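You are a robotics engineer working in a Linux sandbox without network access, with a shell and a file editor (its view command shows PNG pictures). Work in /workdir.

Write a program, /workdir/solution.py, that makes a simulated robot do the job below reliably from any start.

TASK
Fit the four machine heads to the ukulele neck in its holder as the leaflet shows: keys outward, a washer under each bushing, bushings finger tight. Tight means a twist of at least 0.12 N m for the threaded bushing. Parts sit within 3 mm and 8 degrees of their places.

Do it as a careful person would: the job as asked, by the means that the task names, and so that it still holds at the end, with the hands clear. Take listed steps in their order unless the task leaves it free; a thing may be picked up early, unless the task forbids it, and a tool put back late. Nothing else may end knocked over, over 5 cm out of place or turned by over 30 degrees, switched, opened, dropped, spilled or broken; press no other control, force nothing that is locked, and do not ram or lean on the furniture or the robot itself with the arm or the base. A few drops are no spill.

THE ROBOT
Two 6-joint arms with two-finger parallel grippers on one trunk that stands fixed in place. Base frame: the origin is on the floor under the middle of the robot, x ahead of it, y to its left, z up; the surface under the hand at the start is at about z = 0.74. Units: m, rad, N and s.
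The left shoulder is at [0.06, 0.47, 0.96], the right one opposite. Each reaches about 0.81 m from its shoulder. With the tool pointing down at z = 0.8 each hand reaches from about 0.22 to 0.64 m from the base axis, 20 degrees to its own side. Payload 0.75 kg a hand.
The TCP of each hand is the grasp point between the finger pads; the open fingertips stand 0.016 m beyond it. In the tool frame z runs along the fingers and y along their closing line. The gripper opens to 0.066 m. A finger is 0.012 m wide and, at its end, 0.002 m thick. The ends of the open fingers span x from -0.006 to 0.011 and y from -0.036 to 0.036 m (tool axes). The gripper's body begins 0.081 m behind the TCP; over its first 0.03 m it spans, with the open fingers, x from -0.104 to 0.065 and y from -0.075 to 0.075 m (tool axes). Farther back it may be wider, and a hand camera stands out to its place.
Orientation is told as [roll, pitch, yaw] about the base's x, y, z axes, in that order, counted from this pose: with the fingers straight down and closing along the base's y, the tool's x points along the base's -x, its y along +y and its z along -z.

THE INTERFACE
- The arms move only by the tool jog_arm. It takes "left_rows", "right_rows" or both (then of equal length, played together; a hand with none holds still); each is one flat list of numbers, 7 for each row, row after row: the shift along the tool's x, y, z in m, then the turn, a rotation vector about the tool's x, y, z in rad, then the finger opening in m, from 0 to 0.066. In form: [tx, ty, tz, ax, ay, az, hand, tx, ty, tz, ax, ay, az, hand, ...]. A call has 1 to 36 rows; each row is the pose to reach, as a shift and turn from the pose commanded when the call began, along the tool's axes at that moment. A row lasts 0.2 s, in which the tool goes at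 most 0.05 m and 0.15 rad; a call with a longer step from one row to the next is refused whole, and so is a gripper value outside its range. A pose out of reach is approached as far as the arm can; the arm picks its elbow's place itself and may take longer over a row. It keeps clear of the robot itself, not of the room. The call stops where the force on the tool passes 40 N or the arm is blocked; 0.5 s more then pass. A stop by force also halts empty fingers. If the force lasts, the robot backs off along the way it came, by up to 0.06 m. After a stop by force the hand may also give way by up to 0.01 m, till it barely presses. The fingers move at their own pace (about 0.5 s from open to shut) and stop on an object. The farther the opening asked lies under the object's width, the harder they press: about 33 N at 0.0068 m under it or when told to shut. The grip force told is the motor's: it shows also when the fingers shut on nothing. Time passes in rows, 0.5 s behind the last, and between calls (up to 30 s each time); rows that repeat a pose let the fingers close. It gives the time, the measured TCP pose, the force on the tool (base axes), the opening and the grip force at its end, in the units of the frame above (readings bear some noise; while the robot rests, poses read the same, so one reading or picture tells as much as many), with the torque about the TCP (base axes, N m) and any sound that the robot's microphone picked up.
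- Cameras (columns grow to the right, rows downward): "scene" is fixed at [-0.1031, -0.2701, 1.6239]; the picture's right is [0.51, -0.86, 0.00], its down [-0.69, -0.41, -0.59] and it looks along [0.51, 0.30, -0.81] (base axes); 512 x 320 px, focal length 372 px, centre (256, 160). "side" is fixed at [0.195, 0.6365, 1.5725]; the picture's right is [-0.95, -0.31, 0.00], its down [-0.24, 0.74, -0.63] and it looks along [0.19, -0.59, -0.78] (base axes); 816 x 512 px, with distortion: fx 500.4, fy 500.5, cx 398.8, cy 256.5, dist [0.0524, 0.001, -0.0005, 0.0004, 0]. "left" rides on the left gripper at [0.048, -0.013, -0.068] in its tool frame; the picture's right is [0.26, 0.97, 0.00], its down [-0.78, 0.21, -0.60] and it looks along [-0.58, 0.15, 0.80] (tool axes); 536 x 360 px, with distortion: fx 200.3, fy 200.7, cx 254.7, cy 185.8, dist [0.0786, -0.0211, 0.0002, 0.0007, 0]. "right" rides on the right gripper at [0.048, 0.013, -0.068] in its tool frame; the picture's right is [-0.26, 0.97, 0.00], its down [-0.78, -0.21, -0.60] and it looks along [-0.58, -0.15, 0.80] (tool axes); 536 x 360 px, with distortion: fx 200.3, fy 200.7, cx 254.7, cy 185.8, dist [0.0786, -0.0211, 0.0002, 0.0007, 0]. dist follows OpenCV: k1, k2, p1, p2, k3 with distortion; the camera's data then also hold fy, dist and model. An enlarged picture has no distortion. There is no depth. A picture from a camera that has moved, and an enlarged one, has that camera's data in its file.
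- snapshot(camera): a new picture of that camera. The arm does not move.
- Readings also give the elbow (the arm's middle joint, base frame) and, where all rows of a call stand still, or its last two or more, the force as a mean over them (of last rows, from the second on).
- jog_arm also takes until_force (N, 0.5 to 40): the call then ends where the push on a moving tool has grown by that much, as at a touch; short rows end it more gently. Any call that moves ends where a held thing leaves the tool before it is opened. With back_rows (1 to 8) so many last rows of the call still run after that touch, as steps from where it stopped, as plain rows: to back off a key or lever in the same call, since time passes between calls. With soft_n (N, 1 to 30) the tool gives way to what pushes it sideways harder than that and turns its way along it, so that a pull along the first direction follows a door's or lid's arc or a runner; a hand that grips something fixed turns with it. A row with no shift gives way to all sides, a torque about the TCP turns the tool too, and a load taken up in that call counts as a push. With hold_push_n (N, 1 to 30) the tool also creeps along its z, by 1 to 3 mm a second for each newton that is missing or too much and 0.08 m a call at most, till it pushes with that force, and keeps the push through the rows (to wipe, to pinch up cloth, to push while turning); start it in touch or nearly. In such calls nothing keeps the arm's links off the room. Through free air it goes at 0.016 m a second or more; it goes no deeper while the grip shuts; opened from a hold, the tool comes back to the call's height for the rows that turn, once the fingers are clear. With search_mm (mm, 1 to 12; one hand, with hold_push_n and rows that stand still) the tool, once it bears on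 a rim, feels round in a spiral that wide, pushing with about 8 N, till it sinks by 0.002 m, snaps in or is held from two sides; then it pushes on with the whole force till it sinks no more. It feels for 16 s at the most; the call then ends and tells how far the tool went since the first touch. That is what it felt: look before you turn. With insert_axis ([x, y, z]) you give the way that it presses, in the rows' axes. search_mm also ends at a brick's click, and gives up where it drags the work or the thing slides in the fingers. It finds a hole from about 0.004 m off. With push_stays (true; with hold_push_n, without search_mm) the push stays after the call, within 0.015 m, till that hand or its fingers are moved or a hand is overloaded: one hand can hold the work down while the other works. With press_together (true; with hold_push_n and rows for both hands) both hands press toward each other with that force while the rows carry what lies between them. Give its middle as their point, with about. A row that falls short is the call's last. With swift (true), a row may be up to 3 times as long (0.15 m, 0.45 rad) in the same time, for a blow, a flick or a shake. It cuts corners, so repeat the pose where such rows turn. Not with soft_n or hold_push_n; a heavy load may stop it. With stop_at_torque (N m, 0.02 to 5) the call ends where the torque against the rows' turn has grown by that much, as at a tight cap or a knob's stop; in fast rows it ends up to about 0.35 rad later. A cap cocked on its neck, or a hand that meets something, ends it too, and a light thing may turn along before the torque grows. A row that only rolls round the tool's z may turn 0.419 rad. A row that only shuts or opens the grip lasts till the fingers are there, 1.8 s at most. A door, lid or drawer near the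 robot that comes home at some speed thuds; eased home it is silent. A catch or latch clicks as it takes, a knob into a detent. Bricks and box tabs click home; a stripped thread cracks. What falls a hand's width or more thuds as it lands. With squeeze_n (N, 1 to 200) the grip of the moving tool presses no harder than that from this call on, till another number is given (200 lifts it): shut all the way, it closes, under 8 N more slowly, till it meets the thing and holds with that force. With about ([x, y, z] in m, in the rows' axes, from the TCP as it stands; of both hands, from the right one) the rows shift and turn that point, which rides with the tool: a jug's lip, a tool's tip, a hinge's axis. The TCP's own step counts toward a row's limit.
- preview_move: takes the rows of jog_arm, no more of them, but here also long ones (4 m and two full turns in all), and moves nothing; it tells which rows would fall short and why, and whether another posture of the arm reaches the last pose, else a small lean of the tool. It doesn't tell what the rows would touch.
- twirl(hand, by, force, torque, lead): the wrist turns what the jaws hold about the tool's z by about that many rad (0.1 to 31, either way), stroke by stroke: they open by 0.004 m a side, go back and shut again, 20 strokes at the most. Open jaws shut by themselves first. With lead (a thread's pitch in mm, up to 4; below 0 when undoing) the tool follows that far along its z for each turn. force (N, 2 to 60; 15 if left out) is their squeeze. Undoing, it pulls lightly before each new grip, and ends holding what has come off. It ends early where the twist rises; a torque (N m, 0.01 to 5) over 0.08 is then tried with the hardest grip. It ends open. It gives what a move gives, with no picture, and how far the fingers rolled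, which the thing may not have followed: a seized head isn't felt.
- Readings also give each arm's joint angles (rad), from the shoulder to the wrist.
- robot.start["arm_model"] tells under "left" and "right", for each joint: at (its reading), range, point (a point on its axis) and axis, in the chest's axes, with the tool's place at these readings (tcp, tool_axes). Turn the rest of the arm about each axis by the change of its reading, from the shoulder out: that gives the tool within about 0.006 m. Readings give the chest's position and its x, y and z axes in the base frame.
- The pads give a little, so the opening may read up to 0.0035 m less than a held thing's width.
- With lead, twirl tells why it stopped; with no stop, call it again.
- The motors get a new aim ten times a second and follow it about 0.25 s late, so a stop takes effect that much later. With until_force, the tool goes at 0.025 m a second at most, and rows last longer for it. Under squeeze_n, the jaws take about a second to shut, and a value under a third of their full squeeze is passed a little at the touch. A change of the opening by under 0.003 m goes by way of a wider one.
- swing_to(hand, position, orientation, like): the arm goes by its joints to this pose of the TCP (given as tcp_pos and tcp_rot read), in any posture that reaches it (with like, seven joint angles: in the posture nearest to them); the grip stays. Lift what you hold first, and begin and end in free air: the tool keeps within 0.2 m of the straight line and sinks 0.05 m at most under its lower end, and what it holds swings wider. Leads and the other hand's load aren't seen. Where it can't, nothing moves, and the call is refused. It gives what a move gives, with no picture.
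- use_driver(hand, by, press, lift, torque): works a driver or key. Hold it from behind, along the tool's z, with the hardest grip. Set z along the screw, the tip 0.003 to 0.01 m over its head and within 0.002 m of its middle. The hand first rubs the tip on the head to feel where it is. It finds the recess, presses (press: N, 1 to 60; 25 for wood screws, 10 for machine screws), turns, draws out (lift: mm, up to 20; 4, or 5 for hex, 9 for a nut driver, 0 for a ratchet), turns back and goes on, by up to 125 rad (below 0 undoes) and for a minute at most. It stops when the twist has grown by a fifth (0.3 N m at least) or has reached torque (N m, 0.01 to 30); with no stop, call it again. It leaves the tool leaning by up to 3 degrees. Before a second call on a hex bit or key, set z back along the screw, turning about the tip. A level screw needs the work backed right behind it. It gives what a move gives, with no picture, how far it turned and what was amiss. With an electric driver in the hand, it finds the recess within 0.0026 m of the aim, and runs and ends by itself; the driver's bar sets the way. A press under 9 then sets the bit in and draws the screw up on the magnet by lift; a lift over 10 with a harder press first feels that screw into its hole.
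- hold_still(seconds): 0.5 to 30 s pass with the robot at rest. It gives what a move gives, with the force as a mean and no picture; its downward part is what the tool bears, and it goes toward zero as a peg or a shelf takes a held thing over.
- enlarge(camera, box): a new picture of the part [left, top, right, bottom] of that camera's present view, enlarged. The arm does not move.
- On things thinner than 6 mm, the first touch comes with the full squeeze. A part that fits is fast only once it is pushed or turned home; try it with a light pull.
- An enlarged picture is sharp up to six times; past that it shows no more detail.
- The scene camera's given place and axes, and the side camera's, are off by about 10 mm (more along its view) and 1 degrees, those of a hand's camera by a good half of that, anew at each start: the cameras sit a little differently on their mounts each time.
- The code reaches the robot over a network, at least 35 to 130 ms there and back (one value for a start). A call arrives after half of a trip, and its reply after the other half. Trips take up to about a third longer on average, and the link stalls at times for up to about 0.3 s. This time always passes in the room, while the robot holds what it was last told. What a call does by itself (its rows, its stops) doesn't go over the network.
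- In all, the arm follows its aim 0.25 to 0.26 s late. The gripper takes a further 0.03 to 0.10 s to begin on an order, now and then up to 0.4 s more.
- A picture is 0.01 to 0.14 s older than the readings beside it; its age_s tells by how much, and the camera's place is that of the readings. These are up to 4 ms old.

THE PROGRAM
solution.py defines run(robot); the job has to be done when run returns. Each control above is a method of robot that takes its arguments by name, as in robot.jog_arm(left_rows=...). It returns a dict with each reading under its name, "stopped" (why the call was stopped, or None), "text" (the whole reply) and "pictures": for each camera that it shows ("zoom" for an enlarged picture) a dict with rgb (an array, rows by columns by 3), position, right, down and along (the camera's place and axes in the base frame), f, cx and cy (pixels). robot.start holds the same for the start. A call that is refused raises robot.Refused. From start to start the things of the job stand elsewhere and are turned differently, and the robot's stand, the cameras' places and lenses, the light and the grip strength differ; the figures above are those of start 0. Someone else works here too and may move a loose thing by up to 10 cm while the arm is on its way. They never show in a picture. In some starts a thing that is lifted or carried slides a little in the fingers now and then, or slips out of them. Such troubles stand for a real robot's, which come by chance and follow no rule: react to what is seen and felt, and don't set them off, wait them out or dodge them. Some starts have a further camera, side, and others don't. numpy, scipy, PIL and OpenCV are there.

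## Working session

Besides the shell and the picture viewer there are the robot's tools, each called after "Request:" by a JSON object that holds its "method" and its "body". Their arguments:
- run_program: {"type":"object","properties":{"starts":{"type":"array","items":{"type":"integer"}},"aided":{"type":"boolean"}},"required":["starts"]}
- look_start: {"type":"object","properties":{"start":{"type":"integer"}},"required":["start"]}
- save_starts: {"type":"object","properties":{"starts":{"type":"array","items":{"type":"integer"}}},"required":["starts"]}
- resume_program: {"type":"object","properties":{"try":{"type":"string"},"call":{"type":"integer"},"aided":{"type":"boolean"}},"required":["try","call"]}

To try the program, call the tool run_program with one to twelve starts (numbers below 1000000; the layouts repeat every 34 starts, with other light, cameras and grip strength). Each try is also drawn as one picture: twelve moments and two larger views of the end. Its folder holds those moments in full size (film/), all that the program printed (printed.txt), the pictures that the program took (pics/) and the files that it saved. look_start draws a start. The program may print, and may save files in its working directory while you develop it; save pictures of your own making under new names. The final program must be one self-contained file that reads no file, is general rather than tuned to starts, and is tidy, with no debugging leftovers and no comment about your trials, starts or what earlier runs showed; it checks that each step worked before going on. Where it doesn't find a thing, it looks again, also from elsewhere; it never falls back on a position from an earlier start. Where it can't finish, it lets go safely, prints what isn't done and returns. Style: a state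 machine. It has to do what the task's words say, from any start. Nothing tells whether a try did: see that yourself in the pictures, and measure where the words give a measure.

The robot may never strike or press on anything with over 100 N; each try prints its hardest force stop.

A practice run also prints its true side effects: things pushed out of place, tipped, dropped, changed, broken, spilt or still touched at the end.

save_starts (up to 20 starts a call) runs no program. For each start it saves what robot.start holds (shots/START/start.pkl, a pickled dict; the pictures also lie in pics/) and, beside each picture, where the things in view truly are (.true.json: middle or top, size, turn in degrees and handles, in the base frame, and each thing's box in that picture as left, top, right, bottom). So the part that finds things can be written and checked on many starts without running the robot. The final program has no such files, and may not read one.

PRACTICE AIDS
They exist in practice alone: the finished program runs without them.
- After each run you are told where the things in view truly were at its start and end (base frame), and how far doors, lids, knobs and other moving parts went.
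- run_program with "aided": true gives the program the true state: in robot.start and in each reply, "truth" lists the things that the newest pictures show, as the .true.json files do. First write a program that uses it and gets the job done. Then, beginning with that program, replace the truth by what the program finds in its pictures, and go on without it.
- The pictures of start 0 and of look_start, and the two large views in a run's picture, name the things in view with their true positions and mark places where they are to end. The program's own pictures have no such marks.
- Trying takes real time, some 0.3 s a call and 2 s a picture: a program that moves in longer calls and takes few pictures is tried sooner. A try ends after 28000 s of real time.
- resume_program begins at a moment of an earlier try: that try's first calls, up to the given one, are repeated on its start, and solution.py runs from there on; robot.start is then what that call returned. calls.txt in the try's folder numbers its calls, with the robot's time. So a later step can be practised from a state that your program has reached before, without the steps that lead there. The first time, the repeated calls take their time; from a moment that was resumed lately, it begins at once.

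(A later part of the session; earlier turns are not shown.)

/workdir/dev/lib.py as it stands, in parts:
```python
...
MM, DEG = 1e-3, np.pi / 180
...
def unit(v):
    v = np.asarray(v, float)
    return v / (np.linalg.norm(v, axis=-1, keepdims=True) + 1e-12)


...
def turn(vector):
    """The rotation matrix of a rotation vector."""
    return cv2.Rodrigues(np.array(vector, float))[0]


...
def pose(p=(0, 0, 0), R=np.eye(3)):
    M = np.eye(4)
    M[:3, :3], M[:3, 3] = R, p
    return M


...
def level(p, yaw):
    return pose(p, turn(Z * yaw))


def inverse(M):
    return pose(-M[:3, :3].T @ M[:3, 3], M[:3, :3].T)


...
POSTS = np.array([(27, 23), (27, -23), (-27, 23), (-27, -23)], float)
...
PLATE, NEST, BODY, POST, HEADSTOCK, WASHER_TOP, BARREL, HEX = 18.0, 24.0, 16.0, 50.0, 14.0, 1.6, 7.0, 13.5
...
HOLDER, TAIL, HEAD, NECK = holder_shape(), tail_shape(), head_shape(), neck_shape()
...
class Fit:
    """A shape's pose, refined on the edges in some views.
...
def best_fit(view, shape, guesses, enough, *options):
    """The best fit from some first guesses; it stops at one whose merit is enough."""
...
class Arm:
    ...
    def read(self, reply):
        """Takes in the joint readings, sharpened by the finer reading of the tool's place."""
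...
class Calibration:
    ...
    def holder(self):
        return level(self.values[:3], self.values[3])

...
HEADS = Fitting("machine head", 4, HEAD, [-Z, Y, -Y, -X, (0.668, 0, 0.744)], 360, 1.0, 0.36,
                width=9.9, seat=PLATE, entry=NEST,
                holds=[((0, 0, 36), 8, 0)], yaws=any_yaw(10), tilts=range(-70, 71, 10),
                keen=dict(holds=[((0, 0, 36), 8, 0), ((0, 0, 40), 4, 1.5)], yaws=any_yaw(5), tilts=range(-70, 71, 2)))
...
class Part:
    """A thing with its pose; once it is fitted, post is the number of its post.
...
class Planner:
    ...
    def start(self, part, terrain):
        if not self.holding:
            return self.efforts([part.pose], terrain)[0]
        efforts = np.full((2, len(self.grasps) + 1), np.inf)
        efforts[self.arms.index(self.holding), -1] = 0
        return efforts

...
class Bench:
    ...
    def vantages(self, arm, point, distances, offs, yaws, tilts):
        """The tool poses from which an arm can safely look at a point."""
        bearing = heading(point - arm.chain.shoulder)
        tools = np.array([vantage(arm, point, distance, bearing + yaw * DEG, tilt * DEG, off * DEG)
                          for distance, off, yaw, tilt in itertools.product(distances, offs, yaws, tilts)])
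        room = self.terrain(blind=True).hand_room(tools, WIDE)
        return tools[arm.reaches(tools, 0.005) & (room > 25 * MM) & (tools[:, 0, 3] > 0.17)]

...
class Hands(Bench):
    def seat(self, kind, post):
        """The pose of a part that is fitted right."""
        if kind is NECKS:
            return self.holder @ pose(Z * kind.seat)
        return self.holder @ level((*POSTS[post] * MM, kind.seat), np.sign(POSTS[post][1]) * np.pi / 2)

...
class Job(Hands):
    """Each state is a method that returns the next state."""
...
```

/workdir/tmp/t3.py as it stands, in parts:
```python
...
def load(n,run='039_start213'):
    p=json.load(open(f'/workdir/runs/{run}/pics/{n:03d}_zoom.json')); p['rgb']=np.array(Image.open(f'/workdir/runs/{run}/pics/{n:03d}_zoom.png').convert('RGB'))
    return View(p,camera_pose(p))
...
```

View /workdir/tmp/m1.png

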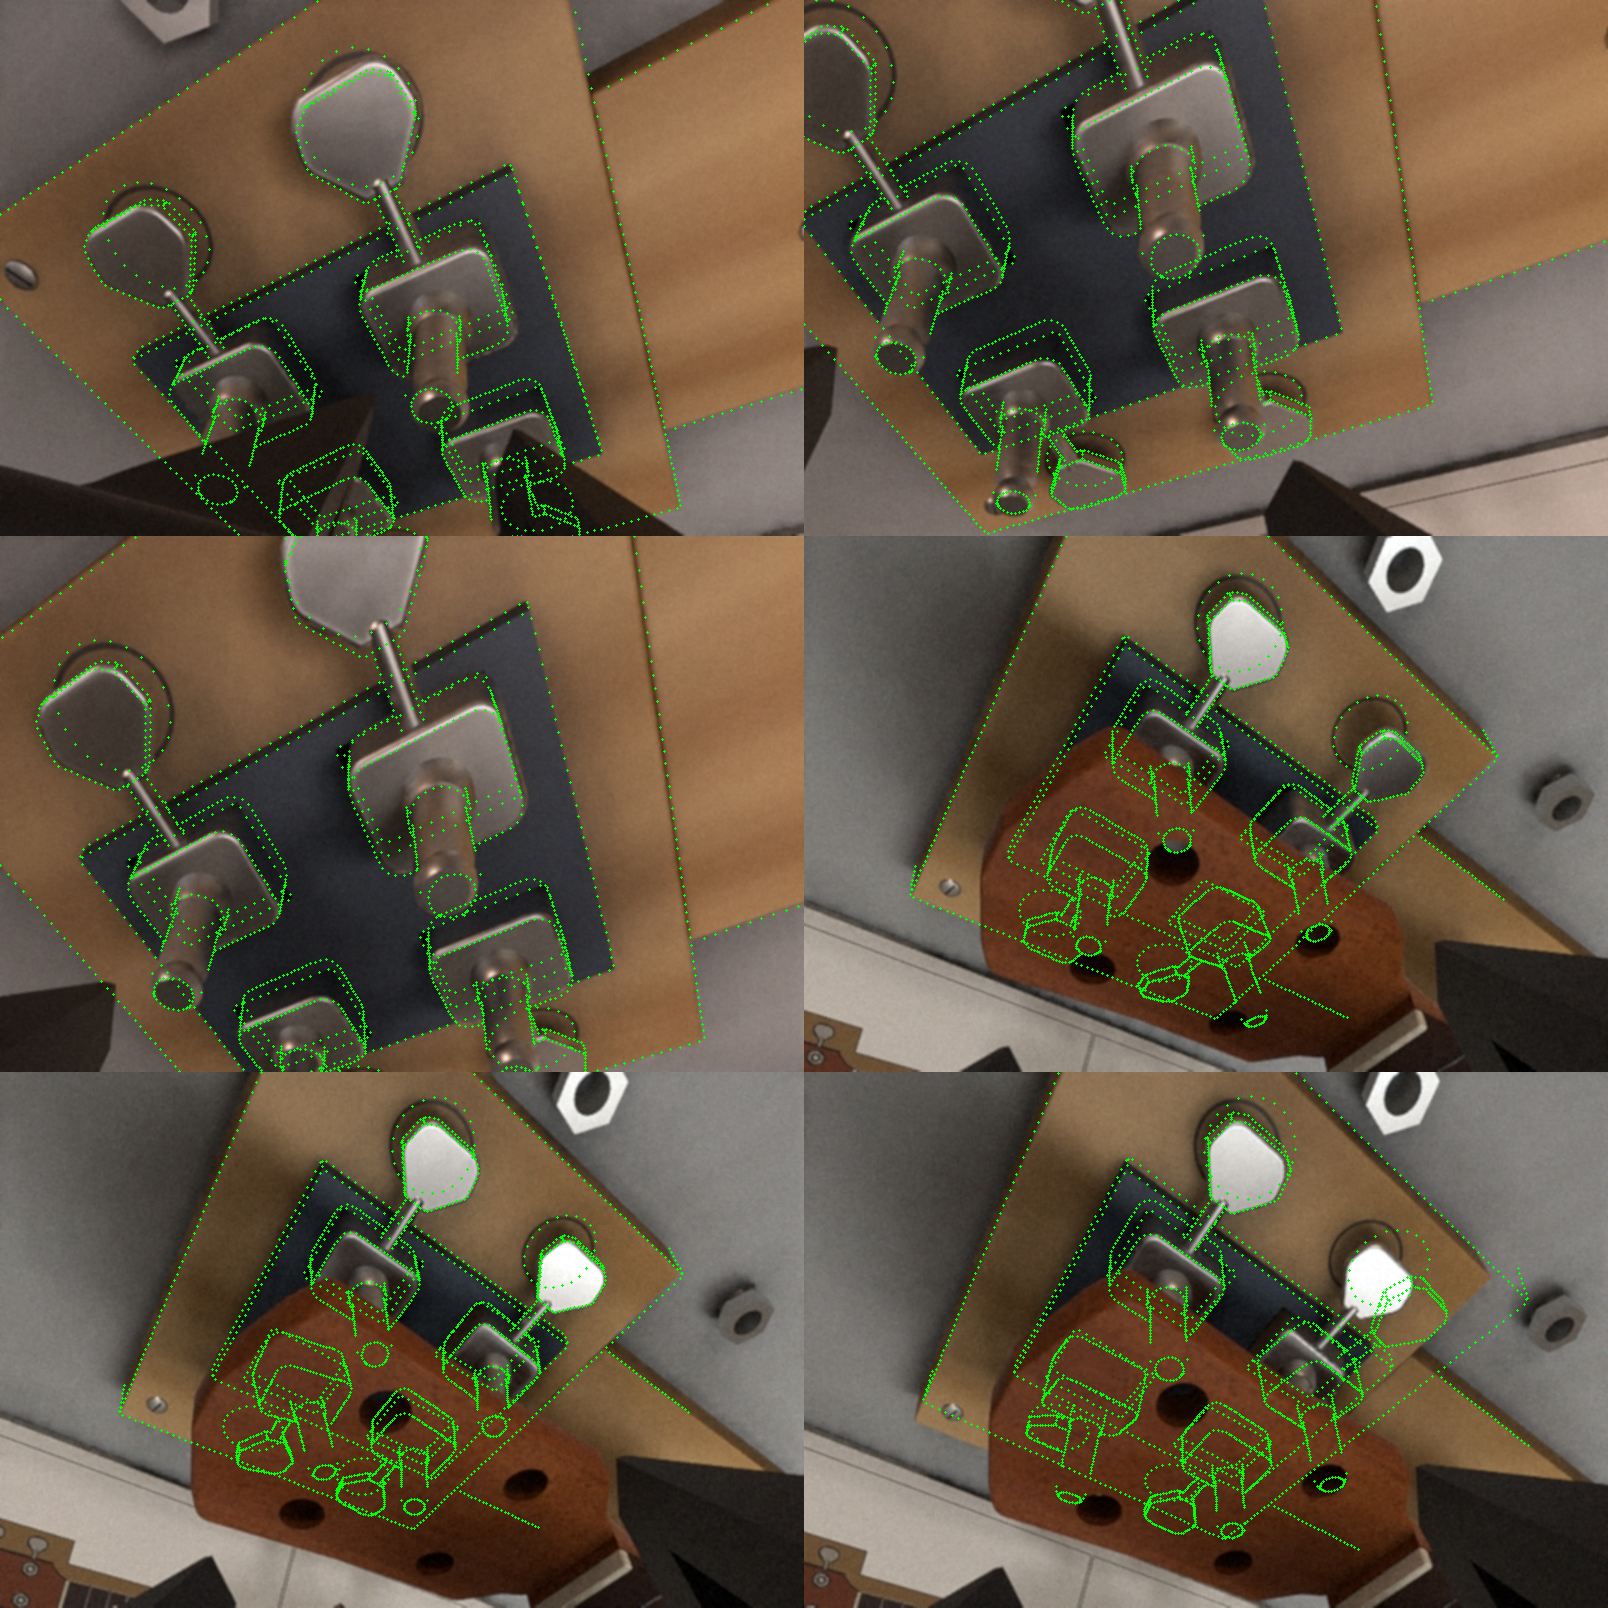

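```bash
cd /workdir && cat src/p7_bench.py && grep -n -A22 "^def vantage\|^def varied" src/p5_bench.py
```

```text
# ---------------------------------------------------------------------------------------------
# The bench: both arms, and what is known of the things on it
# ---------------------------------------------------------------------------------------------

TABLE, CLUTTER = 0.74, 55 * MM
# Half the size of the patch of table that one picture is searched in.
TILE = np.array([0.075, 0.115])
# The corners of the part of the table that things may be put down on, from the holder that is screwed to it.
FREE_TABLE = np.array([(-0.24, -0.28), (0.08, 0.3)])


def around(radius):
    return np.array(list(itertools.product((-1, 1), (-1, 1), (0, 0.6)))) * radius


class Bench:
    def __init__(self, robot):
        self.arms = left, right = Arm(robot, "left"), Arm(robot, "right")
        left.other, right.other = right, left
        self.out, self.parts = set(self.arms), []
        self.holder = self.leaflet = None
        self.surveys = 0

    def loose(self, kind):
        return [part for part in self.parts if part.kind is kind and part.post is None]

    def fitted(self, kind, post=0):
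        return next((part for part in self.parts if part.kind is kind and part.post == post), None)

    def open_posts(self, kind):
        return [post for post in range(kind.count) if not self.fitted(kind, post)]

    def missing(self, kinds):
        return [kind for kind in kinds if sum(part.kind is kind for part in self.parts) < kind.count]

    def terrain(self, *without, blind=False, more=()):
        """The height map; where things may lie unseen, it is as high as they are all over."""
        without += tuple(self.in_hand())
        bodies = [(PLATFORM, np.eye(4)), (HOLDER.solids + TAIL.solids, self.holder), (LEAFLET_STEPS, self.leaflet), *more]
        return Terrain(self.holder[2, 3] + CLUTTER * blind, bodies + [p.body for p in self.parts if p not in without])

    def travel(self, arm, goal, blind=False):
        load = carry(arm.held, arm.part.kind.shape.points[::5]) if arm.part else None
        margin = 25 * MM if blind or arm.part and arm.part.kind is NECKS else 12 * MM
        arm.move(*route(arm, goal, self.terrain(blind=blind), load, margin))

    def park(self, arm):
        if arm in self.out:
            rest = pose((0.3, 0.45 * arm.sign, 1.0), attitude(-0.2 * arm.sign))
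            arm.move(arm.within_reach(shifted(arm.tool, Z * max(0.0, 0.95 - arm.tool[2, 3]))), rest)
            self.out.remove(arm)

    def use(self, arm):
        self.park(arm.other)
        self.out.add(arm)

    def vantages(self, arm, point, distances, offs, yaws, tilts):
        """The tool poses from which an arm can safely look at a point."""
        bearing = heading(point - arm.chain.shoulder)
        tools = np.array([vantage(arm, point, distance, bearing + yaw * DEG, tilt * DEG, off * DEG)
                          for distance, off, yaw, tilt in itertools.product(distances, offs, yaws, tilts)])
        room = self.terrain(blind=True).hand_room(tools, WIDE)
        return tools[arm.reaches(tools, 0.005) & (room > 25 * MM) & (tools[:, 0, 3] > 0.17)]

    # Finding the holder and the leaflet, and calibrating the arms on the holder

    def sight_holder(self, arm, guess, rough):
        view = arm.look(carry(guess, HOLDER.solids[1].corners * (1.7 if rough else 1.05)))
        (x, y, z), yaws = guess[:3, 3], heading(guess[:, 0]) + np.arange(-12, 13, 3) * DEG
        rests = [M for rise in ((-0.012, 0, 0.012) if rough else (0,)) for M in spun(pose(Z * (z + rise)), yaws)]
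        matches = Plan(view, (x - 0.05, y - 0.05), (x + 0.05, y + 0.05), z + NEST * MM, 2.5 * MM).scan(HOLDER, rests, 0.1)
        return view, Fit([view], HOLDER, matches[0][1] if matches else guess, [0.02] * 3 + [0.1] * 3,
                         [8, 6, 6, 5, 5, 4, 4, 3, 3, 2, 1.5, 1, 0.7, 0.7])

    def sight_leaflet(self, arm):
        view = arm.look(self.holder[:3, 3] + np.vstack([at(box(60, 350, -250, 450), z) for z in (0, 120)]))
        shifts = np.mgrid[0.05:0.3:0.007, -0.2:0.35:0.01, 0:1].reshape(3, -1).T
        plane = Plan(view, (0.4, -0.6), (1.2, 0.9), self.holder[2, 3], 4 * MM, 4)
        _, match = plane.best(LEAFLET, [level(self.holder[:3, 3], yaw * DEG) for yaw in range(-130, -49, 2)], shifts)
        return Fit([view], LEAFLET, match, [0.01, 0.01, 0.003, 0.01, 0.01, 0.03], [10, 8, 6, 5, 4])

    def find_holder(self):
        """Looks for the holder and the leaflet from on high; returns the calibration that this begins."""
        arm = self.arms[0]
        self.use(arm)

        def face(point, yaw):
            arm.move(arm.within_reach(vantage(arm, point, 0.35, yaw, 12 * DEG, 19 * DEG)), opening=WIDE)

        for x, y, yaw in ((0.48, 0.06, -0.3), (0.46, -0.06, -0.6), (0.48, 0.2, -0.1), (0.4, 0.06, 0.0)):
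            face(np.array([x, y, TABLE]), yaw)
            plane = Plan(arm.look(), (0.25, -0.3), (0.7, 0.35), TABLE + NEST * MM, 2.5 * MM)
            for _, match in plane.scan(HOLDER, spun(pose(Z * TABLE), np.arange(-138, -41, 4) * DEG), 0.25)[:1]:
                face(match[:3, 3], yaw)
                view, fit = self.sight_holder(arm, match, True)
                log('holder', round(_, 2), round(fit.quality, 2), fmt(fit.pose))  #dev
                if fit.quality > 0.4:
                    calibration = Calibration(self.arms, match)
                    calibration.add(arm, view, fit)
                    self.holder = calibration.holder
                    leaflet = self.sight_leaflet(arm)
                    log('leaflet', round(leaflet.quality, 2), round(leaflet.length, 2), fmt(leaflet.pose))  #dev
                    if leaflet.quality > 0.55 and leaflet.length > 0.5:
                        self.leaflet = level((*leaflet.pose[:2, 3], TABLE), heading(leaflet.pose[:, 0]))
                        return calibration
        raise Setback("the holder and its leaflet weren't found")

    def calibrate(self):
        calibration = self.find_holder()
        beside = inverse(self.holder) @ self.leaflet
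        for arm in self.arms:
            self.use(arm)
            arm.grip(WIDE)
            tools = self.vantages(arm, self.holder[:3, 3] + Z * NEST * MM, (0.17, 0.22, 0.28), (14, 24),
                                  range(-140, 141, 20), (-15, 0, 15, 30, 42))
            views = []
            for tool in varied(arm, tools, 7) + varied(arm, tools[1::2], 4):
                self.travel(arm, tool, blind=True)
                view, fit = self.sight_holder(arm, self.holder, len(views) < 2)
                log(arm.side, 'q %.2f len %.2f' % (fit.quality, fit.length), fmt(inverse(self.holder) @ fit.pose))  #dev
                if fit.quality > 0.4 and fit.length > 0.5:
                    calibration.add(arm, view, fit)
                    self.holder, self.leaflet = calibration.holder, calibration.holder @ beside
                    views.append(view)
                if len(views) == 7:
                    break
            if len(views) < 4:
                raise Setback(f"the {arm.side} hand's camera doesn't see the holder well")
            calibration.add_fingers(arm, views)
            self.holder, self.leaflet = calibration.holder, calibration.holder @ beside
        log('chi', [norm(calibration.misses(k, calibration.values)).round(1) for k in (0, 1)], fmt(self.holder), fmt(self.leaflet))  #dev

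    # Finding the loose things

    def watch(self, point, slant):
        """Takes a camera high over a point, as nearly as it can at that slant; returns its arm."""
        for arm in self.arms[::-1 if point[1] < 0.1 else 1]:
            tools = self.vantages(arm, point, (0.3,), (12,), range(-75, 76, 15), range(-20, 50, 5))
            if len(tools):
                cameras = tools @ arm.eye
                cost = abs(np.arccos(unit(cameras[:, :3, 3] - point)[:, 2]) - slant) + 0.3 * abs(cameras[:, 0, 0])
                self.use(arm)
                if arm.opening < WIDE:
                    arm.grip(WIDE)
                self.travel(arm, tools[cost.argmin()], blind=True)
                return arm
        return None

    def ground(self, *without):
        """The height map of what a loose part may lie on."""
        return self.terrain(*without, *(part for part in self.parts if part.post is None and part.kind.small))

    def spot(self, view, kind, middle, half, ground, floor=0.0):
        """The good fits of a kind of thing in a patch of the table, at about some height over it."""
        eye, floor, fits = view.camera[:3, 3], ground.table + floor, []
        rises = np.unique(ground.heights[abs(ground.heights - floor) < 0.03]) - floor if kind.small else [0]
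        plane = Plan(view, middle[:2] - half, middle[:2] + half, floor + kind.outline.middle[2], kind.grain,
                     90 if kind.small else 200)
        for lies in kind.lies:
            for _, match in plane.scan(kind.outline, [shifted(M, Z * floor) for M in lies], 0.36)[:5]:
                if kind.small and not view.grey(kind.shape, match):
                    continue
                ray, points = (eye - match[:3, 3]) / (eye[2] - match[2, 3]), carry(match, kind.shape.points[::3])
                points[:, :2] += 0.45 * (carry(match, kind.shape.middle) - points)[:, :2]
                points[:, 2] -= points[:, 2].min() - floor
                fits += [kind.fit(view, shifted(match, ray * rise)) for rise in rises
                         if abs(ground.above(points + ray * rise, ground.heights).min()) < 1.5 * MM]
        return [fit for fit in fits if fit.merit > 0.85 * kind.least]

    def blockers(self, *without):
        return [(LEAFLET_STEPS[::3], self.leaflet)] + [p.body for p in self.parts if p.kind.small and p not in without]

    def examine(self, arm, part):
        """Takes a close look at a thing that is thought to lie there and corrects its pose; tells if it's there."""
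        kind = part.kind
        view = arm.look(part.middle + (carry(part.pose, kind.shape.corners) - part.middle) * 1.15 if not kind.small
                        else part.middle + around(kind.shape.size + 0.012))
        view.blockers += self.blockers(part)
        ground = self.ground(part)
        floor = carry(part.pose, kind.shape.corners)[:, 2].min() - ground.table
        fits = [kind.fit(view, part.pose), *self.spot(view, kind, part.pose[:3, 3], 19 * kind.grain, ground, floor)]
        fit = max(fits, key=lambda fit: fit.evidence)
        log('examine', kind.name, 'merit %.2f len %.0f lean %.0f' % (fit.merit, fit.length * 1000, lean(fit.pose) / DEG), part.middle * 1000, fmt(inverse(part.pose) @ kind.like(fit.pose, part.pose)), [(round(lean(f.pose) / DEG), round(float(f.merit), 2)) for f in fits] if kind is BUSHINGS else ''); snap('examine', view, (kind.shape, fit.pose))  #dev
        part.merit, part.sight = fit.merit, unit(view.camera[:3, 3] - part.middle)
        if fit.merit < kind.least or fit.length < 4 * kind.shape.size:
            return False
        part.pose = kind.like(fit.pose, part.pose)
        return True

    def second_look(self, part, arms):
        """Examines a thing from another side, where a chance likeness is gone; tells if it's there."""
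        choices = []
        for arm in arms:
            tools = self.vantages(arm, part.middle, (0.2 if part.kind.small else 0.3,), (16,),
                                  range(-120, 121, 15), range(-25, 41, 5))
            sights = unit((tools @ arm.eye)[:, :3, 3] - part.middle)
            costs = abs(norm(sights - part.sight) - 0.5) + 0.5 * norm(sights - Z) + 0.2 * (arm not in self.out)
            choices += [(cost, arm, tool) for cost, tool in zip(costs, tools)]
        if not choices:
            return False
        _, arm, tool = min(choices, key=lambda choice: choice[0])
        self.use(arm)
        self.travel(arm, tool, blind=True)
        log('SECOND LOOK', part.kind.name, 'merit %.2f' % part.merit)  #dev
        return self.examine(arm, part)

    def has_rival(self, part, others=()):
        """Whether a thing is known already, or is one too many."""
        return not self.missing([part.kind]) or part.kind.small and any(
            other.kind.small and norm((other.middle - part.middle)[:2]) < 0.012 for other in (*self.parts, *others))

    def take_stock(self, arm, view, kinds, point, half, floors=(0.0,)):
        """Adds the things that a view shows round a point and a close look bears out; returns those left in doubt."""
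        view.blockers.append(self.blockers()[0])
        ground, hand = self.ground(), view.blockers[:1]
        fits = [fit for kind in kinds for floor in floors for fit in self.spot(view, kind, point, half, ground, floor)]
        tried, doubts = [], []
        for fit in sorted(fits, key=lambda fit: -fit.evidence):
            part, view.blockers = Part(fit.kind, fit.pose), hand + self.blockers()
            if (self.has_rival(part, [other for other in tried if other.kind is part.kind])
                    or view.shows(carry(part.pose, part.kind.outline.points)).mean() < 0.75):
                continue
            tried.append(part)
            log('candidate', part.kind.name, 'merit %.2f lean %.0f' % (fit.merit, lean(fit.pose) / DEG))  #dev
            found = self.examine(arm, part)
            if part.merit >= part.kind.least and not self.has_rival(part):
                margin = part.kind.small * (0.1 if lean(part.pose) < 5 * DEG else 0.22)
                (self.parts if found and part.merit >= part.kind.least + margin else doubts).append(part)
        return doubts

    def settle(self, doubts):
        """Adds those of some doubtful things that are still wanted and that a second look bears out."""
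        for part in sorted(doubts, key=lambda part: -part.merit):
            if not self.has_rival(part) and self.second_look(part, self.arms) and not self.has_rival(part):
                self.parts.append(part)

    def find_large(self):
        """Looks for the washer board and the neck."""
        places = (-0.19, -0.22), (-0.17, 0.14), (-0.08, -0.06), (-0.03, -0.3), (-0.06, 0.24)
        for slant, (x, y) in itertools.product((12, 28), places):
            point, kinds = self.holder[:3, 3] + [x, y, 0], self.missing((BOARDS, NECKS))
            arm = kinds and self.watch(point, slant * DEG)
            if arm:
                middle = point + [0.04, -0.07 * (y > 0), 0]
                self.settle(self.take_stock(arm, arm.look(), kinds, middle, np.array([0.2, 0.25])))
        for kind in self.missing((BOARDS, NECKS)):
            raise Setback(f"the {kind.name} wasn't found")

    def sweep(self, slant, again):
        """Looks for small parts all over the table, patch by patch, until all are found.

        A second sweep reaches farther and looks on top of the holder too.
        """
        side, point = 0.08 * again, self.holder[:3, 3]
        unseen = np.mgrid[0.19:0.78:0.02, -0.38 - side:0.34 + side:0.02, point[2]:point[2] + 1].reshape(3, -1).T
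        terrain, kinds = self.terrain(), [kind for kind in (HEADS, BUSHINGS, WASHERS) if self.open_posts(kind)]
        unseen = unseen[terrain.above(unseen, terrain.heights) > (-0.07 if again else -0.03)]
        doubts = []
        while len(unseen) and self.missing(kinds):
            together = (abs(unseen[:, None, :2] - unseen[:, :2]) < TILE).all(2)
            nearest = norm(unseen - point).argmin()
            patch = together[(together.sum(1) * together[nearest]).argmax()]
            point = unseen[patch].mean(0)
            arm = self.watch(point, slant)
            if arm:
                view = arm.look(point + at(oblong(*TILE / MM + 15), 10))
                room = (unseen[:, None] + around(0.016)).reshape(-1, 3)
                seen = view.shows(room).reshape(len(unseen), -1).all(1) & (abs(unseen - point)[:, :2] < TILE + 0.03).all(1)
                patch = seen if (seen & patch).sum() > patch.sum() / 4 else seen | patch
                log('tile', point, arm.side, round(view.f), patch.sum(), len(unseen)); snap('tile', view)  #dev
                doubts += self.take_stock(arm, view, self.missing(kinds), point, TILE + 0.035, (0.0, 0.045)[:1 + again])
            unseen = unseen[~patch]
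        self.settle(doubts)

    def survey(self):
        """Finds all loose things anew."""
        self.parts = [part for part in self.parts if part.post is not None]
        self.find_large()
        for again in (False, True):
            self.sweep((12, 28, 20, 4)[self.surveys % 4] * DEG, again)
            self.surveys += 1
        log('STOCK', [(p.kind.name, np.round(p.middle * 1000).astype(int).tolist(), round(lean(p.pose) / DEG), round(float(p.merit), 2)) for p in self.parts if p.post is None])  #dev

    def stops(self, kind, steepest):
        """Poses in which a part may be put down: washers on the board's ridges, the others on the free table."""
        board, terrain = self.loose(BOARDS)[0], self.terrain()
        if kind is WASHERS:
            ridges = [board.pose @ pose(point) for point in at(RIDGES, 18)]
            return [level(M[:3, 3], yaw) for M in ridges for yaw in np.arange(0, 360, 10) * DEG
                    if not any(part.kind.small and norm(part.middle - M[:3, 3]) < 0.025 and part not in self.in_hand()
                               for part in self.parts)]
        free = (terrain.heights <= terrain.table + MM).astype(np.uint8)
        clear = cv2.distanceTransform(free, cv2.DIST_L2, 5) * terrain.GRAIN
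        low, high = self.holder[:2, 3] + FREE_TABLE
        grid = np.mgrid[max(low[0], 0.25):high[0]:0.01, low[1]:high[1]:0.01].reshape(2, -1).T
        room = clear[tuple(np.round((grid - terrain.LOW) / terrain.GRAIN).astype(int).T)] - 0.03
        merit, spots = np.where(room > 0, np.minimum(room, 0.035) - 0.15 * norm(grid - [0.33, 0]), -np.inf), []
        while len(spots) < 8 and merit.max() > -np.inf:
            spots.append(np.r_[grid[merit.argmax()], terrain.table])
            merit[norm(grid - spots[-1][:2]) < 0.07] = -np.inf
        rests = [shifted(rest, -carry(rest, kind.shape.middle) * [1, 1, 0]) for rest in kind.rests if lean(rest) < steepest]
        poses = (level(spot, yaw) @ rest for spot in spots for rest in rests for yaw in np.arange(0, 360, 30) * DEG)
        return [M for M in poses if terrain.room(M, kind.shape.points[::5]) > -MM]

    def edge_risk(self, poses):
        """The cost of poses near the table's edges, over which a part that slips may roll."""
        inside = (np.array(poses)[:, :2, 3] - self.holder[:2, 3] - FREE_TABLE[0]).min(1)
        return np.maximum(0.08 - inside, 0) / 0.04

    def in_hand(self):
        return [arm.part for arm in self.arms if arm.part]
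84:def vantage(arm, point, distance, yaw, tilt, off=22 * DEG):
85-    """The tool pose whose camera has the point at that distance, that far off the fingers' line."""
86-    R, eye = attitude(yaw, tilt), arm.eye[:3, 3]
87-    sight = unit([-np.sin(off), -eye[1] / 0.12, np.cos(off)])
88-    return pose(point - R @ (eye + distance * sight), R)
89-
90-
91:def varied(arm, tools, count):
92-    """The most central of some tool poses, and then those that differ most, in a handy order."""
93-    if not len(tools):
94-        return []
95-    traits = np.c_[tools[:, :3, 3] * 8, tools[:, :3, 2] * 3, [arm.twist(M) * 0.6 for M in tools]]
96-    chosen = [norm(traits - traits.mean(0)).argmin()]
97-    while len(chosen) < min(count, len(tools)):
98-        chosen.append(norm(traits[:, None] - traits[chosen]).min(1).argmax())
99-    return list(tools[chosen[:1] + sorted(chosen[1:], key=lambda i: traits[i, -1])])
100-
101-
102-class Calibration:
103-    """Finds both arms' errors and the holder's pose from sightings of the holder and of the fingers."""
104-
105-    def __init__(self, arms, holder):
106-        self.arms, self.sightings, self.pads = arms, ([], []), ([], [])
107-        self.spread = np.r_[0.05, 0.05, 4 * MM, 0.3, Model.SPREAD, Model.SPREAD]
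108-        self.first = np.r_[holder[:3, 3], heading(holder[:, 0]), 0 * self.spread[4:]]
109-        self.values, self.own = self.first, np.arange(4, len(self.first)).reshape(2, -1)
110-
111-    @property
112-    def holder(self):
113-        return level(self.values[:3], self.values[3])
```

```bash
cd /workdir && cat > tmp/t4.py <<'E'
src=open('/workdir/tmp/t3.py').read().split('ims=[]')[0]; exec(src)
import time
known={463:([3.54,4.34,-6.99],[-1.91,-1.32,1.28]),469:([5.22,4.25,-7.15],[-1.39,-1.88,1.18]),470:([5.01,3.99,-6.67],[-1.64,-1.58,1.2])}
known[467]=known[468]=known[469]
H0=level((0.505,0.072,0.74),-90*DEG)
for n in (463,467,468,469,470):
    v=load(n); t,r=known[n]; H=H0@pose(np.array(t)*MM,turn(np.array(r)*DEG))
    seats=lambda H:[H@level((*POSTS[p]*MM,PLATE*MM),np.sign(POSTS[p][1])*np.pi/2) for p in range(4)]
    v.blockers=[(HEAD.solids,s) for s in seats(H)]
    f=Fit([v],HOLDER,H,[1.5*MM]*3+[0.4*DEG]*3,[4,3,2,1.5,1,.7,.5,.5]); H=f.pose
    print(n,'holder %.2f'%f.merit)
    for p in range(4):
        S=seats(H); seat=S[p]
        v.blockers=[(HOLDER.solids[:1],H)]+[(HEAD.solids,s) for s in S if s is not seat]
        ray=unit(v.camera[:3,3]-seat[:3,3]-Z*0.016)
        out=[]
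        for z in (0,2,4,6,8):
            gs=[seat@pose(np.array([x,y,z])*MM) for x,y in ((0,0),(1.5,0),(-1.5,0),(0,1.5),(0,-1.5))]
            h=best_fit(v,HEAD,gs,2,[1*MM]*2+[0.1*MM,.3*DEG,.3*DEG,2*DEG],[2.5,2,1.5,1,0.7,0.5])
            o=(inverse(seat)@h.pose)[:3,3]*1000
            out.append('%.2f(%4.1f %4.1f %4.1f)'%(h.merit,*o))
        print('  post',p,'slant %.0f'%(np.arccos(ray[2])/DEG),'len %.2f'%h.length,' '.join(out))
E
python3 tmp/t4.py
```

```text
463 holder 0.48
  post 0 slant 46 len 0.11 0.23( 0.2  1.2 -0.0) 0.18(-0.9  2.3  2.0) 0.16(-0.7  1.4  4.0) 0.12(-0.0  0.8  6.0) 0.16( 1.4 -2.9  8.0)
  post 1 slant 39 len 0.41 0.38( 0.7 -1.2 -0.0) 0.27( 0.4 -0.8  2.1) 0.29( 0.9 -1.3  4.1) 0.24( 1.5 -2.5  6.0) 0.15( 0.6 -1.2  8.0)
  post 2 slant 40 len 0.27 0.28( 0.8  0.2 -0.0) 0.27(-0.7  0.8  2.0) 0.27(-2.2  1.3  3.9) 0.16(-0.6  0.6  6.0) 0.20(-1.9  1.7  7.9)
  post 3 slant 26 len 0.39 0.46(-0.2  0.1  0.0) 0.40( 0.7 -1.0  2.0) 0.41( 1.3 -1.3  4.0) 0.48( 1.8 -2.0  6.0) 0.38( 1.8 -2.0  8.0)
467 holder 0.79
  post 0 slant 41 len 0.41 0.43(-1.1  0.7  0.0) 0.43(-2.6  1.5  2.0) 0.29(-3.2  2.4  3.9) 0.15(-1.3  0.8  5.9) 0.13(-1.1  0.9  8.0)
  post 1 slant 33 len 0.31 0.53( 0.6 -0.6  0.0) 0.49( 1.4 -1.7  1.9) 0.44( 2.2 -2.0  3.9) 0.29( 1.7 -1.5  6.0) 0.18( 1.2 -1.0  8.0)
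  post 2 slant 35 len 0.34 0.52(-0.9  0.3  0.1) 0.55(-2.4  0.6  2.0) 0.36(-1.8  0.5  4.0) 0.30(-3.1  0.7  6.0) 0.19(-1.9  0.6  8.0)
  post 3 slant 23 len 0.14 0.49(-1.4 -1.0  0.0) 0.58(-0.1 -1.2  2.1) 0.60( 0.8 -1.3  4.1) 0.66( 1.7 -1.7  6.0) 0.62( 2.8 -2.1  8.0)
468 holder 0.68
  post 0 slant 41 len 0.29 0.35(-1.2  0.8  0.0) 0.33(-2.4  1.6  2.0) 0.23(-1.9  2.5  4.0) 0.24(-0.8  0.8  6.0) 0.22(-1.6  1.3  7.9)
  post 1 slant 33 len 0.41 0.41( 0.6 -0.6  0.0) 0.40( 1.1 -1.4  2.0) 0.29( 0.8 -0.8  4.0) 0.27( 1.4 -1.5  6.0) 0.23( 1.4 -1.5  8.0)
  post 2 slant 35 len 0.34 0.49(-0.9  0.6  0.1) 0.47(-2.4  0.8  2.0) 0.35(-1.6  0.7  4.0) 0.29(-3.0  0.8  6.0) 0.18(-1.9  0.8  7.9)
  post 3 slant 23 len 0.33 0.40(-1.5 -0.9  0.0) 0.42(-0.8 -1.0  2.0) 0.44( 1.4 -1.1  4.0) 0.43( 1.6 -1.4  5.9) 0.43( 2.3 -2.1  8.0)
469 holder 0.61
  post 0 slant 41 len 0.40 0.39(-1.0  0.8 -0.0) 0.37(-2.2  1.6  1.9) 0.20(-1.7  1.2  4.0) 0.14(-0.9  0.7  6.0) 0.13(-1.8  1.2  7.9)
  post 1 slant 33 len 0.36 0.41( 0.6 -0.5  0.0) 0.45( 1.3 -1.1  2.0) 0.36( 2.0 -1.8  3.9) 0.19( 1.1 -0.9  6.0) 0.18( 1.4 -1.3  8.0)
  post 2 slant 35 len 0.34 0.46(-0.8  0.4  0.0) 0.53(-2.2  0.7  1.9) 0.34(-1.7  0.6  4.0) 0.31(-2.8  0.8  5.9) 0.17(-1.8  0.6  8.0)
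  post 3 slant 23 len 0.30 0.37(-1.4 -0.9  0.0) 0.42(-0.7 -1.0  2.0) 0.39(-0.1 -1.0  4.0) 0.47( 1.6 -1.1  5.9) 0.31( 1.3 -1.1  7.9)
470 holder 0.66
  post 0 slant 41 len 0.14 0.37(-1.2  0.9  0.0) 0.36(-2.4  1.7  2.0) 0.37(-2.0  2.5  4.0) 0.26(-0.9  0.6  6.0) 0.25(-1.8  1.2  8.0)
  post 1 slant 33 len 0.41 0.42( 0.7 -0.6  0.0) 0.46( 1.3 -1.3  2.0) 0.35( 1.0 -1.2  4.0) 0.27( 1.6 -1.6  6.0) 0.21( 1.5 -1.5  8.0)
  post 2 slant 35 len 0.27 0.49(-1.1  0.6  0.0) 0.48(-2.3  0.7  2.0) 0.47(-1.8  0.6  4.0) 0.37(-3.1  0.7  6.0) 0.23(-1.8  0.8  7.9)
  post 3 slant 23 len 0.34 0.42(-1.4 -0.9  0.0) 0.40(-0.6 -1.0  2.0) 0.39(-0.0 -1.0  4.0) 0.45( 1.8 -1.0  6.0) 0.44( 2.3 -2.1  8.0)
```

```bash
cd /workdir && cat build.py; cat dev/rec.py; tail -5 runs/039_start213/calls.txt; grep -n -v "^[0-9]* [0-9.]* s [a-z_]*$" runs/039_start213/calls.txt | head; cat > tmp/t5.py <<'E'
exec(open('/workdir/tmp/rp.py').read())
st=pickle.load(open('/workdir/shots/5/start.pkl','rb'))
class R: start=st
J=Job(R)
def setup(hx,hy,lx,lyaw=-86.3,hz=0.7396,kinds=(HEADS,)):
    J.holder=level((hx*MM,hy*MM,hz),-89.5*DEG); J.leaflet=level((lx*MM,hy*MM+0.1,hz),lyaw*DEG); J.parts=[]
    for kind in kinds:
        for k in range(kind.count):
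            p=Part(kind,J.seat(kind,k)); p.post=k; J.parts.append(p)
for hx,hy in ((556,23),(505,72),(440,60),(440,0)):
  setup(hx,hy,hx+135)
  point=J.holder[:3,3]+Z*0.04
  for arm in J.arms:
    for d in (0.17,0.2,0.23):
        tools=J.vantages(arm,point,(d,),(18,),range(-90,91,15),range(5,46,5))
        s=unit((tools@arm.eye)[:,:3,3]-point); sl=np.arccos(s[:,2])/DEG; az=np.round((np.arctan2(-s[:,1],-s[:,0]))/DEG/20)*20
        print(hx,hy,arm.side,d,' '.join('%d:%d'%(a,sl[az==a].max()) for a in np.unique(az)))
E
python3 tmp/t5.py
```

```text
"""build.py [final | dev | tail.py]: joins src/p*.py; dev and a tail add the recorder; final strips the #dev lines"""
import glob, sys
body=''.join(open(f).read().rstrip('\n')+'\n\n\n' for f in sorted(glob.glob('/workdir/src/p*.py'))).rstrip('\n')+'\n'
open('/workdir/dev/lib.py','w').write(body)
if len(sys.argv)>1:
    if sys.argv[1]=='final':
        body=''.join(l for l in body.splitlines(True) if not l.rstrip().endswith('#dev'))
    else:
        tail='' if sys.argv[1]=='dev' else open(sys.argv[1]).read()
        body='import os\nos.environ["OMP_NUM_THREADS"]=os.environ["OPENBLAS_NUM_THREADS"]="1"\n'+body+'\n\n'+open('/workdir/dev/rec.py').read()+'\n\n'+tail+'\n\nrun=recorded(run)\n'
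    open('/workdir/solution.py','w').write(body)
    import runpy; runpy.run_path('/workdir/solution.py')
import pickle, time, traceback, sys
np.set_printoptions(suppress=True,linewidth=200,precision=2)
cv2.setNumThreads(1)
_log=None; _rec=None
def log(*a):
    print(f'[{_rec.n if _rec else 0}]',*a,file=_log or sys.stdout,flush=True)
def keep(name,data):
    with open(name+'.pkl','ab') as f: pickle.dump(data,f)
def loadall(name):
    out=[]
    with open(name,'rb') as f:
        while 1:
            try: out.append(pickle.load(f))
            except EOFError: return out
def _pack(r):
    r=dict(r); r['pictures']={k:{**p,'rgb':cv2.imencode('.png',np.ascontiguousarray(p['rgb']),[16,1])[1]} for k,p in r.get('pictures',{}).items()}; return r
def unpack(r):
    r=dict(r); r['pictures']={k:{**p,'rgb':cv2.imdecode(p['rgb'],1)} for k,p in r.get('pictures',{}).items()}; return r
class Recorder:
    def __init__(s,robot):
        s.robot=robot; s.start=robot.start; s.Refused=robot.Refused; s.n=0; s.time=0; s.last=robot.start; keep('rec',('start',{},_pack(robot.start)))
    def __getattr__(s,name):
        def call(**kw):
            try: r=getattr(s.robot,name)(**kw)
            except s.Refused as e:
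                log('REFUSED',name,e); keep('rec',(name,kw,None)); raise
            s.n+=1; keep('rec',(name,kw,_pack(r))); s.last=r; s.time=r.get('time',s.time)
            for w in re.findall(r'[^.\n]*(?:thud|crack|click|heard|sound)[^.\n]*',r.get('text','')): log('SOUND',w)
            if r.get('stopped'): log('stopped:',r['stopped'])
            return r
        return call
class Replay:
    class Refused(Exception): pass
    class End(BaseException): pass
    def __init__(s,path,end=10**9):
        global _rec
        s.L=loadall(path+'/rec.pkl'); s.start=unpack(s.L[0][2]); s.n=0; s.k=0; s.time=0; s.end=end; _rec=s
    def __getattr__(s,name):
        def call(**kw):
            s.k+=1
            if s.k>=len(s.L) or s.n>=s.end: raise s.End()
            n,k,r=s.L[s.k]
            if n!=name: print('diverged',n,name); raise s.End()
            if r is None: raise s.Refused()
            s.n+=1; s.last=r; return unpack(r)
        return call
def recorded(f):
    def go(robot):
        global _log,_rec
        _log=open('log.txt','w'); _rec=Recorder(robot); t=time.time()
        try: f(_rec)
        except Exception as e: print('EXC',repr(e)); traceback.print_exc(file=_log)
        log('end; real',round(time.time()-t),'cpu',round(time.process_time()))
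    return go
def fmt(M): return '%s mm %s deg'%(np.round(M[:3,3]*1000,2),np.round(turn_vector(M[:3,:3])/DEG,2))
def snap(name,v,*pairs):
    im=v.rgb[...,::-1].copy()
    for (shape,M),col in zip(pairs,itertools.cycle(((0,255,0),(0,0,255),(255,200,0),(255,0,255)))):
        P=carry(M,shape.points[shape.seen(carry(inverse(M),v.camera[:3,3]))]); P=P[v.shows(P)]
        for u in v.pixels(P): cv2.circle(im,(int(u[0]*16),int(u[1]*16)),10,col,-1,cv2.LINE_AA,4)
    cv2.imwrite('v%03d_%s.jpg'%(_rec.n,name),im)
def shot(arm,tag,pts=None,**more):
    v=arm.look(pts); keep('views',dict(tag=tag,side=arm.side,pic=dict(rgb=cv2.imencode('.png',v.rgb)[1],f=v.f,cx=v.centre[0]+.5,cy=v.centre[1]+.5),camera=v.camera,tool=arm.tool,gap=arm.gap,q=arm.q,n=_rec.n,**more)); return v
748 1034.9 s jog_arm
749 1036.2 s jog_arm
750 1037.8 s jog_arm
751 1042.0 s jog_arm
752 1045.7 s jog_arm
556 23 left 0.17 -80:63 -60:58 -40:53 -20:53 0:58 20:63
556 23 left 0.2 -100:63 -80:63 -60:58 -40:53 -20:53 0:58 20:63
556 23 left 0.23 -100:63 -80:63 -60:58 -40:53 -20:53 0:58 20:63
556 23 right 0.17 0:63 20:58 40:53 60:63 80:63
556 23 right 0.2 0:63 20:58 40:53 60:58 80:63
556 23 right 0.23 0:63 20:58 40:53 60:58 80:63
505 72 left 0.17 -100:63 -80:63 -60:53 -40:48 -20:48 0:53 20:63 40:63
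505 72 left 0.2 -100:63 -80:63 -60:53 -40:48 -20:48 0:53 20:63 40:28
505 72 left 0.23 -100:63 -80:63 -60:53 -40:48 -20:53 0:53 20:63
505 72 right 0.17 0:63 20:63 40:58 60:58 80:63
505 72 right 0.2 0:63 20:63 40:53 60:58 80:63
505 72 right 0.23 0:63 20:63 40:53 60:53 80:63
440 60 left 0.17 -120:63 -100:63 -80:58 -60:53 -40:48 -20:48 0:58 20:63 40:63 60:48
440 60 left 0.2 -120:63 -100:63 -80:58 -60:53 -40:48 -20:48 0:63 20:63 40:63 60:28
440 60 left 0.23 -120:63 -100:63 -80:63 -60:53 -40:48 -20:48 0:63 20:63 40:63
440 60 right 0.17 -20:63 0:63 20:58 40:53 60:53 80:58 100:63
440 60 right 0.2 -20:63 0:63 20:58 40:53 60:53 80:58 100:63
440 60 right 0.23 -20:63 0:63 20:58 40:53 60:53 80:58 100:63
440 0 left 0.17 -120:63 -100:63 -80:63 -60:48 -40:48 -20:53 0:63 20:63
440 0 left 0.2 -120:63 -100:63 -80:63 -60:48 -40:48 -20:53 0:63 20:63
440 0 left 0.23 -120:63 -100:63 -80:63 -60:48 -40:48 -20:58 0:63 20:63
440 0 right 0.17 -20:63 0:63 20:53 40:48 60:48 80:63 100:63 120:63
440 0 right 0.2 -20:63 0:63 20:53 40:48 60:48 80:63 100:63 120:63
440 0 right 0.23 -20:63 0:63 20:58 40:48 60:48 80:63 100:63 120:63
```

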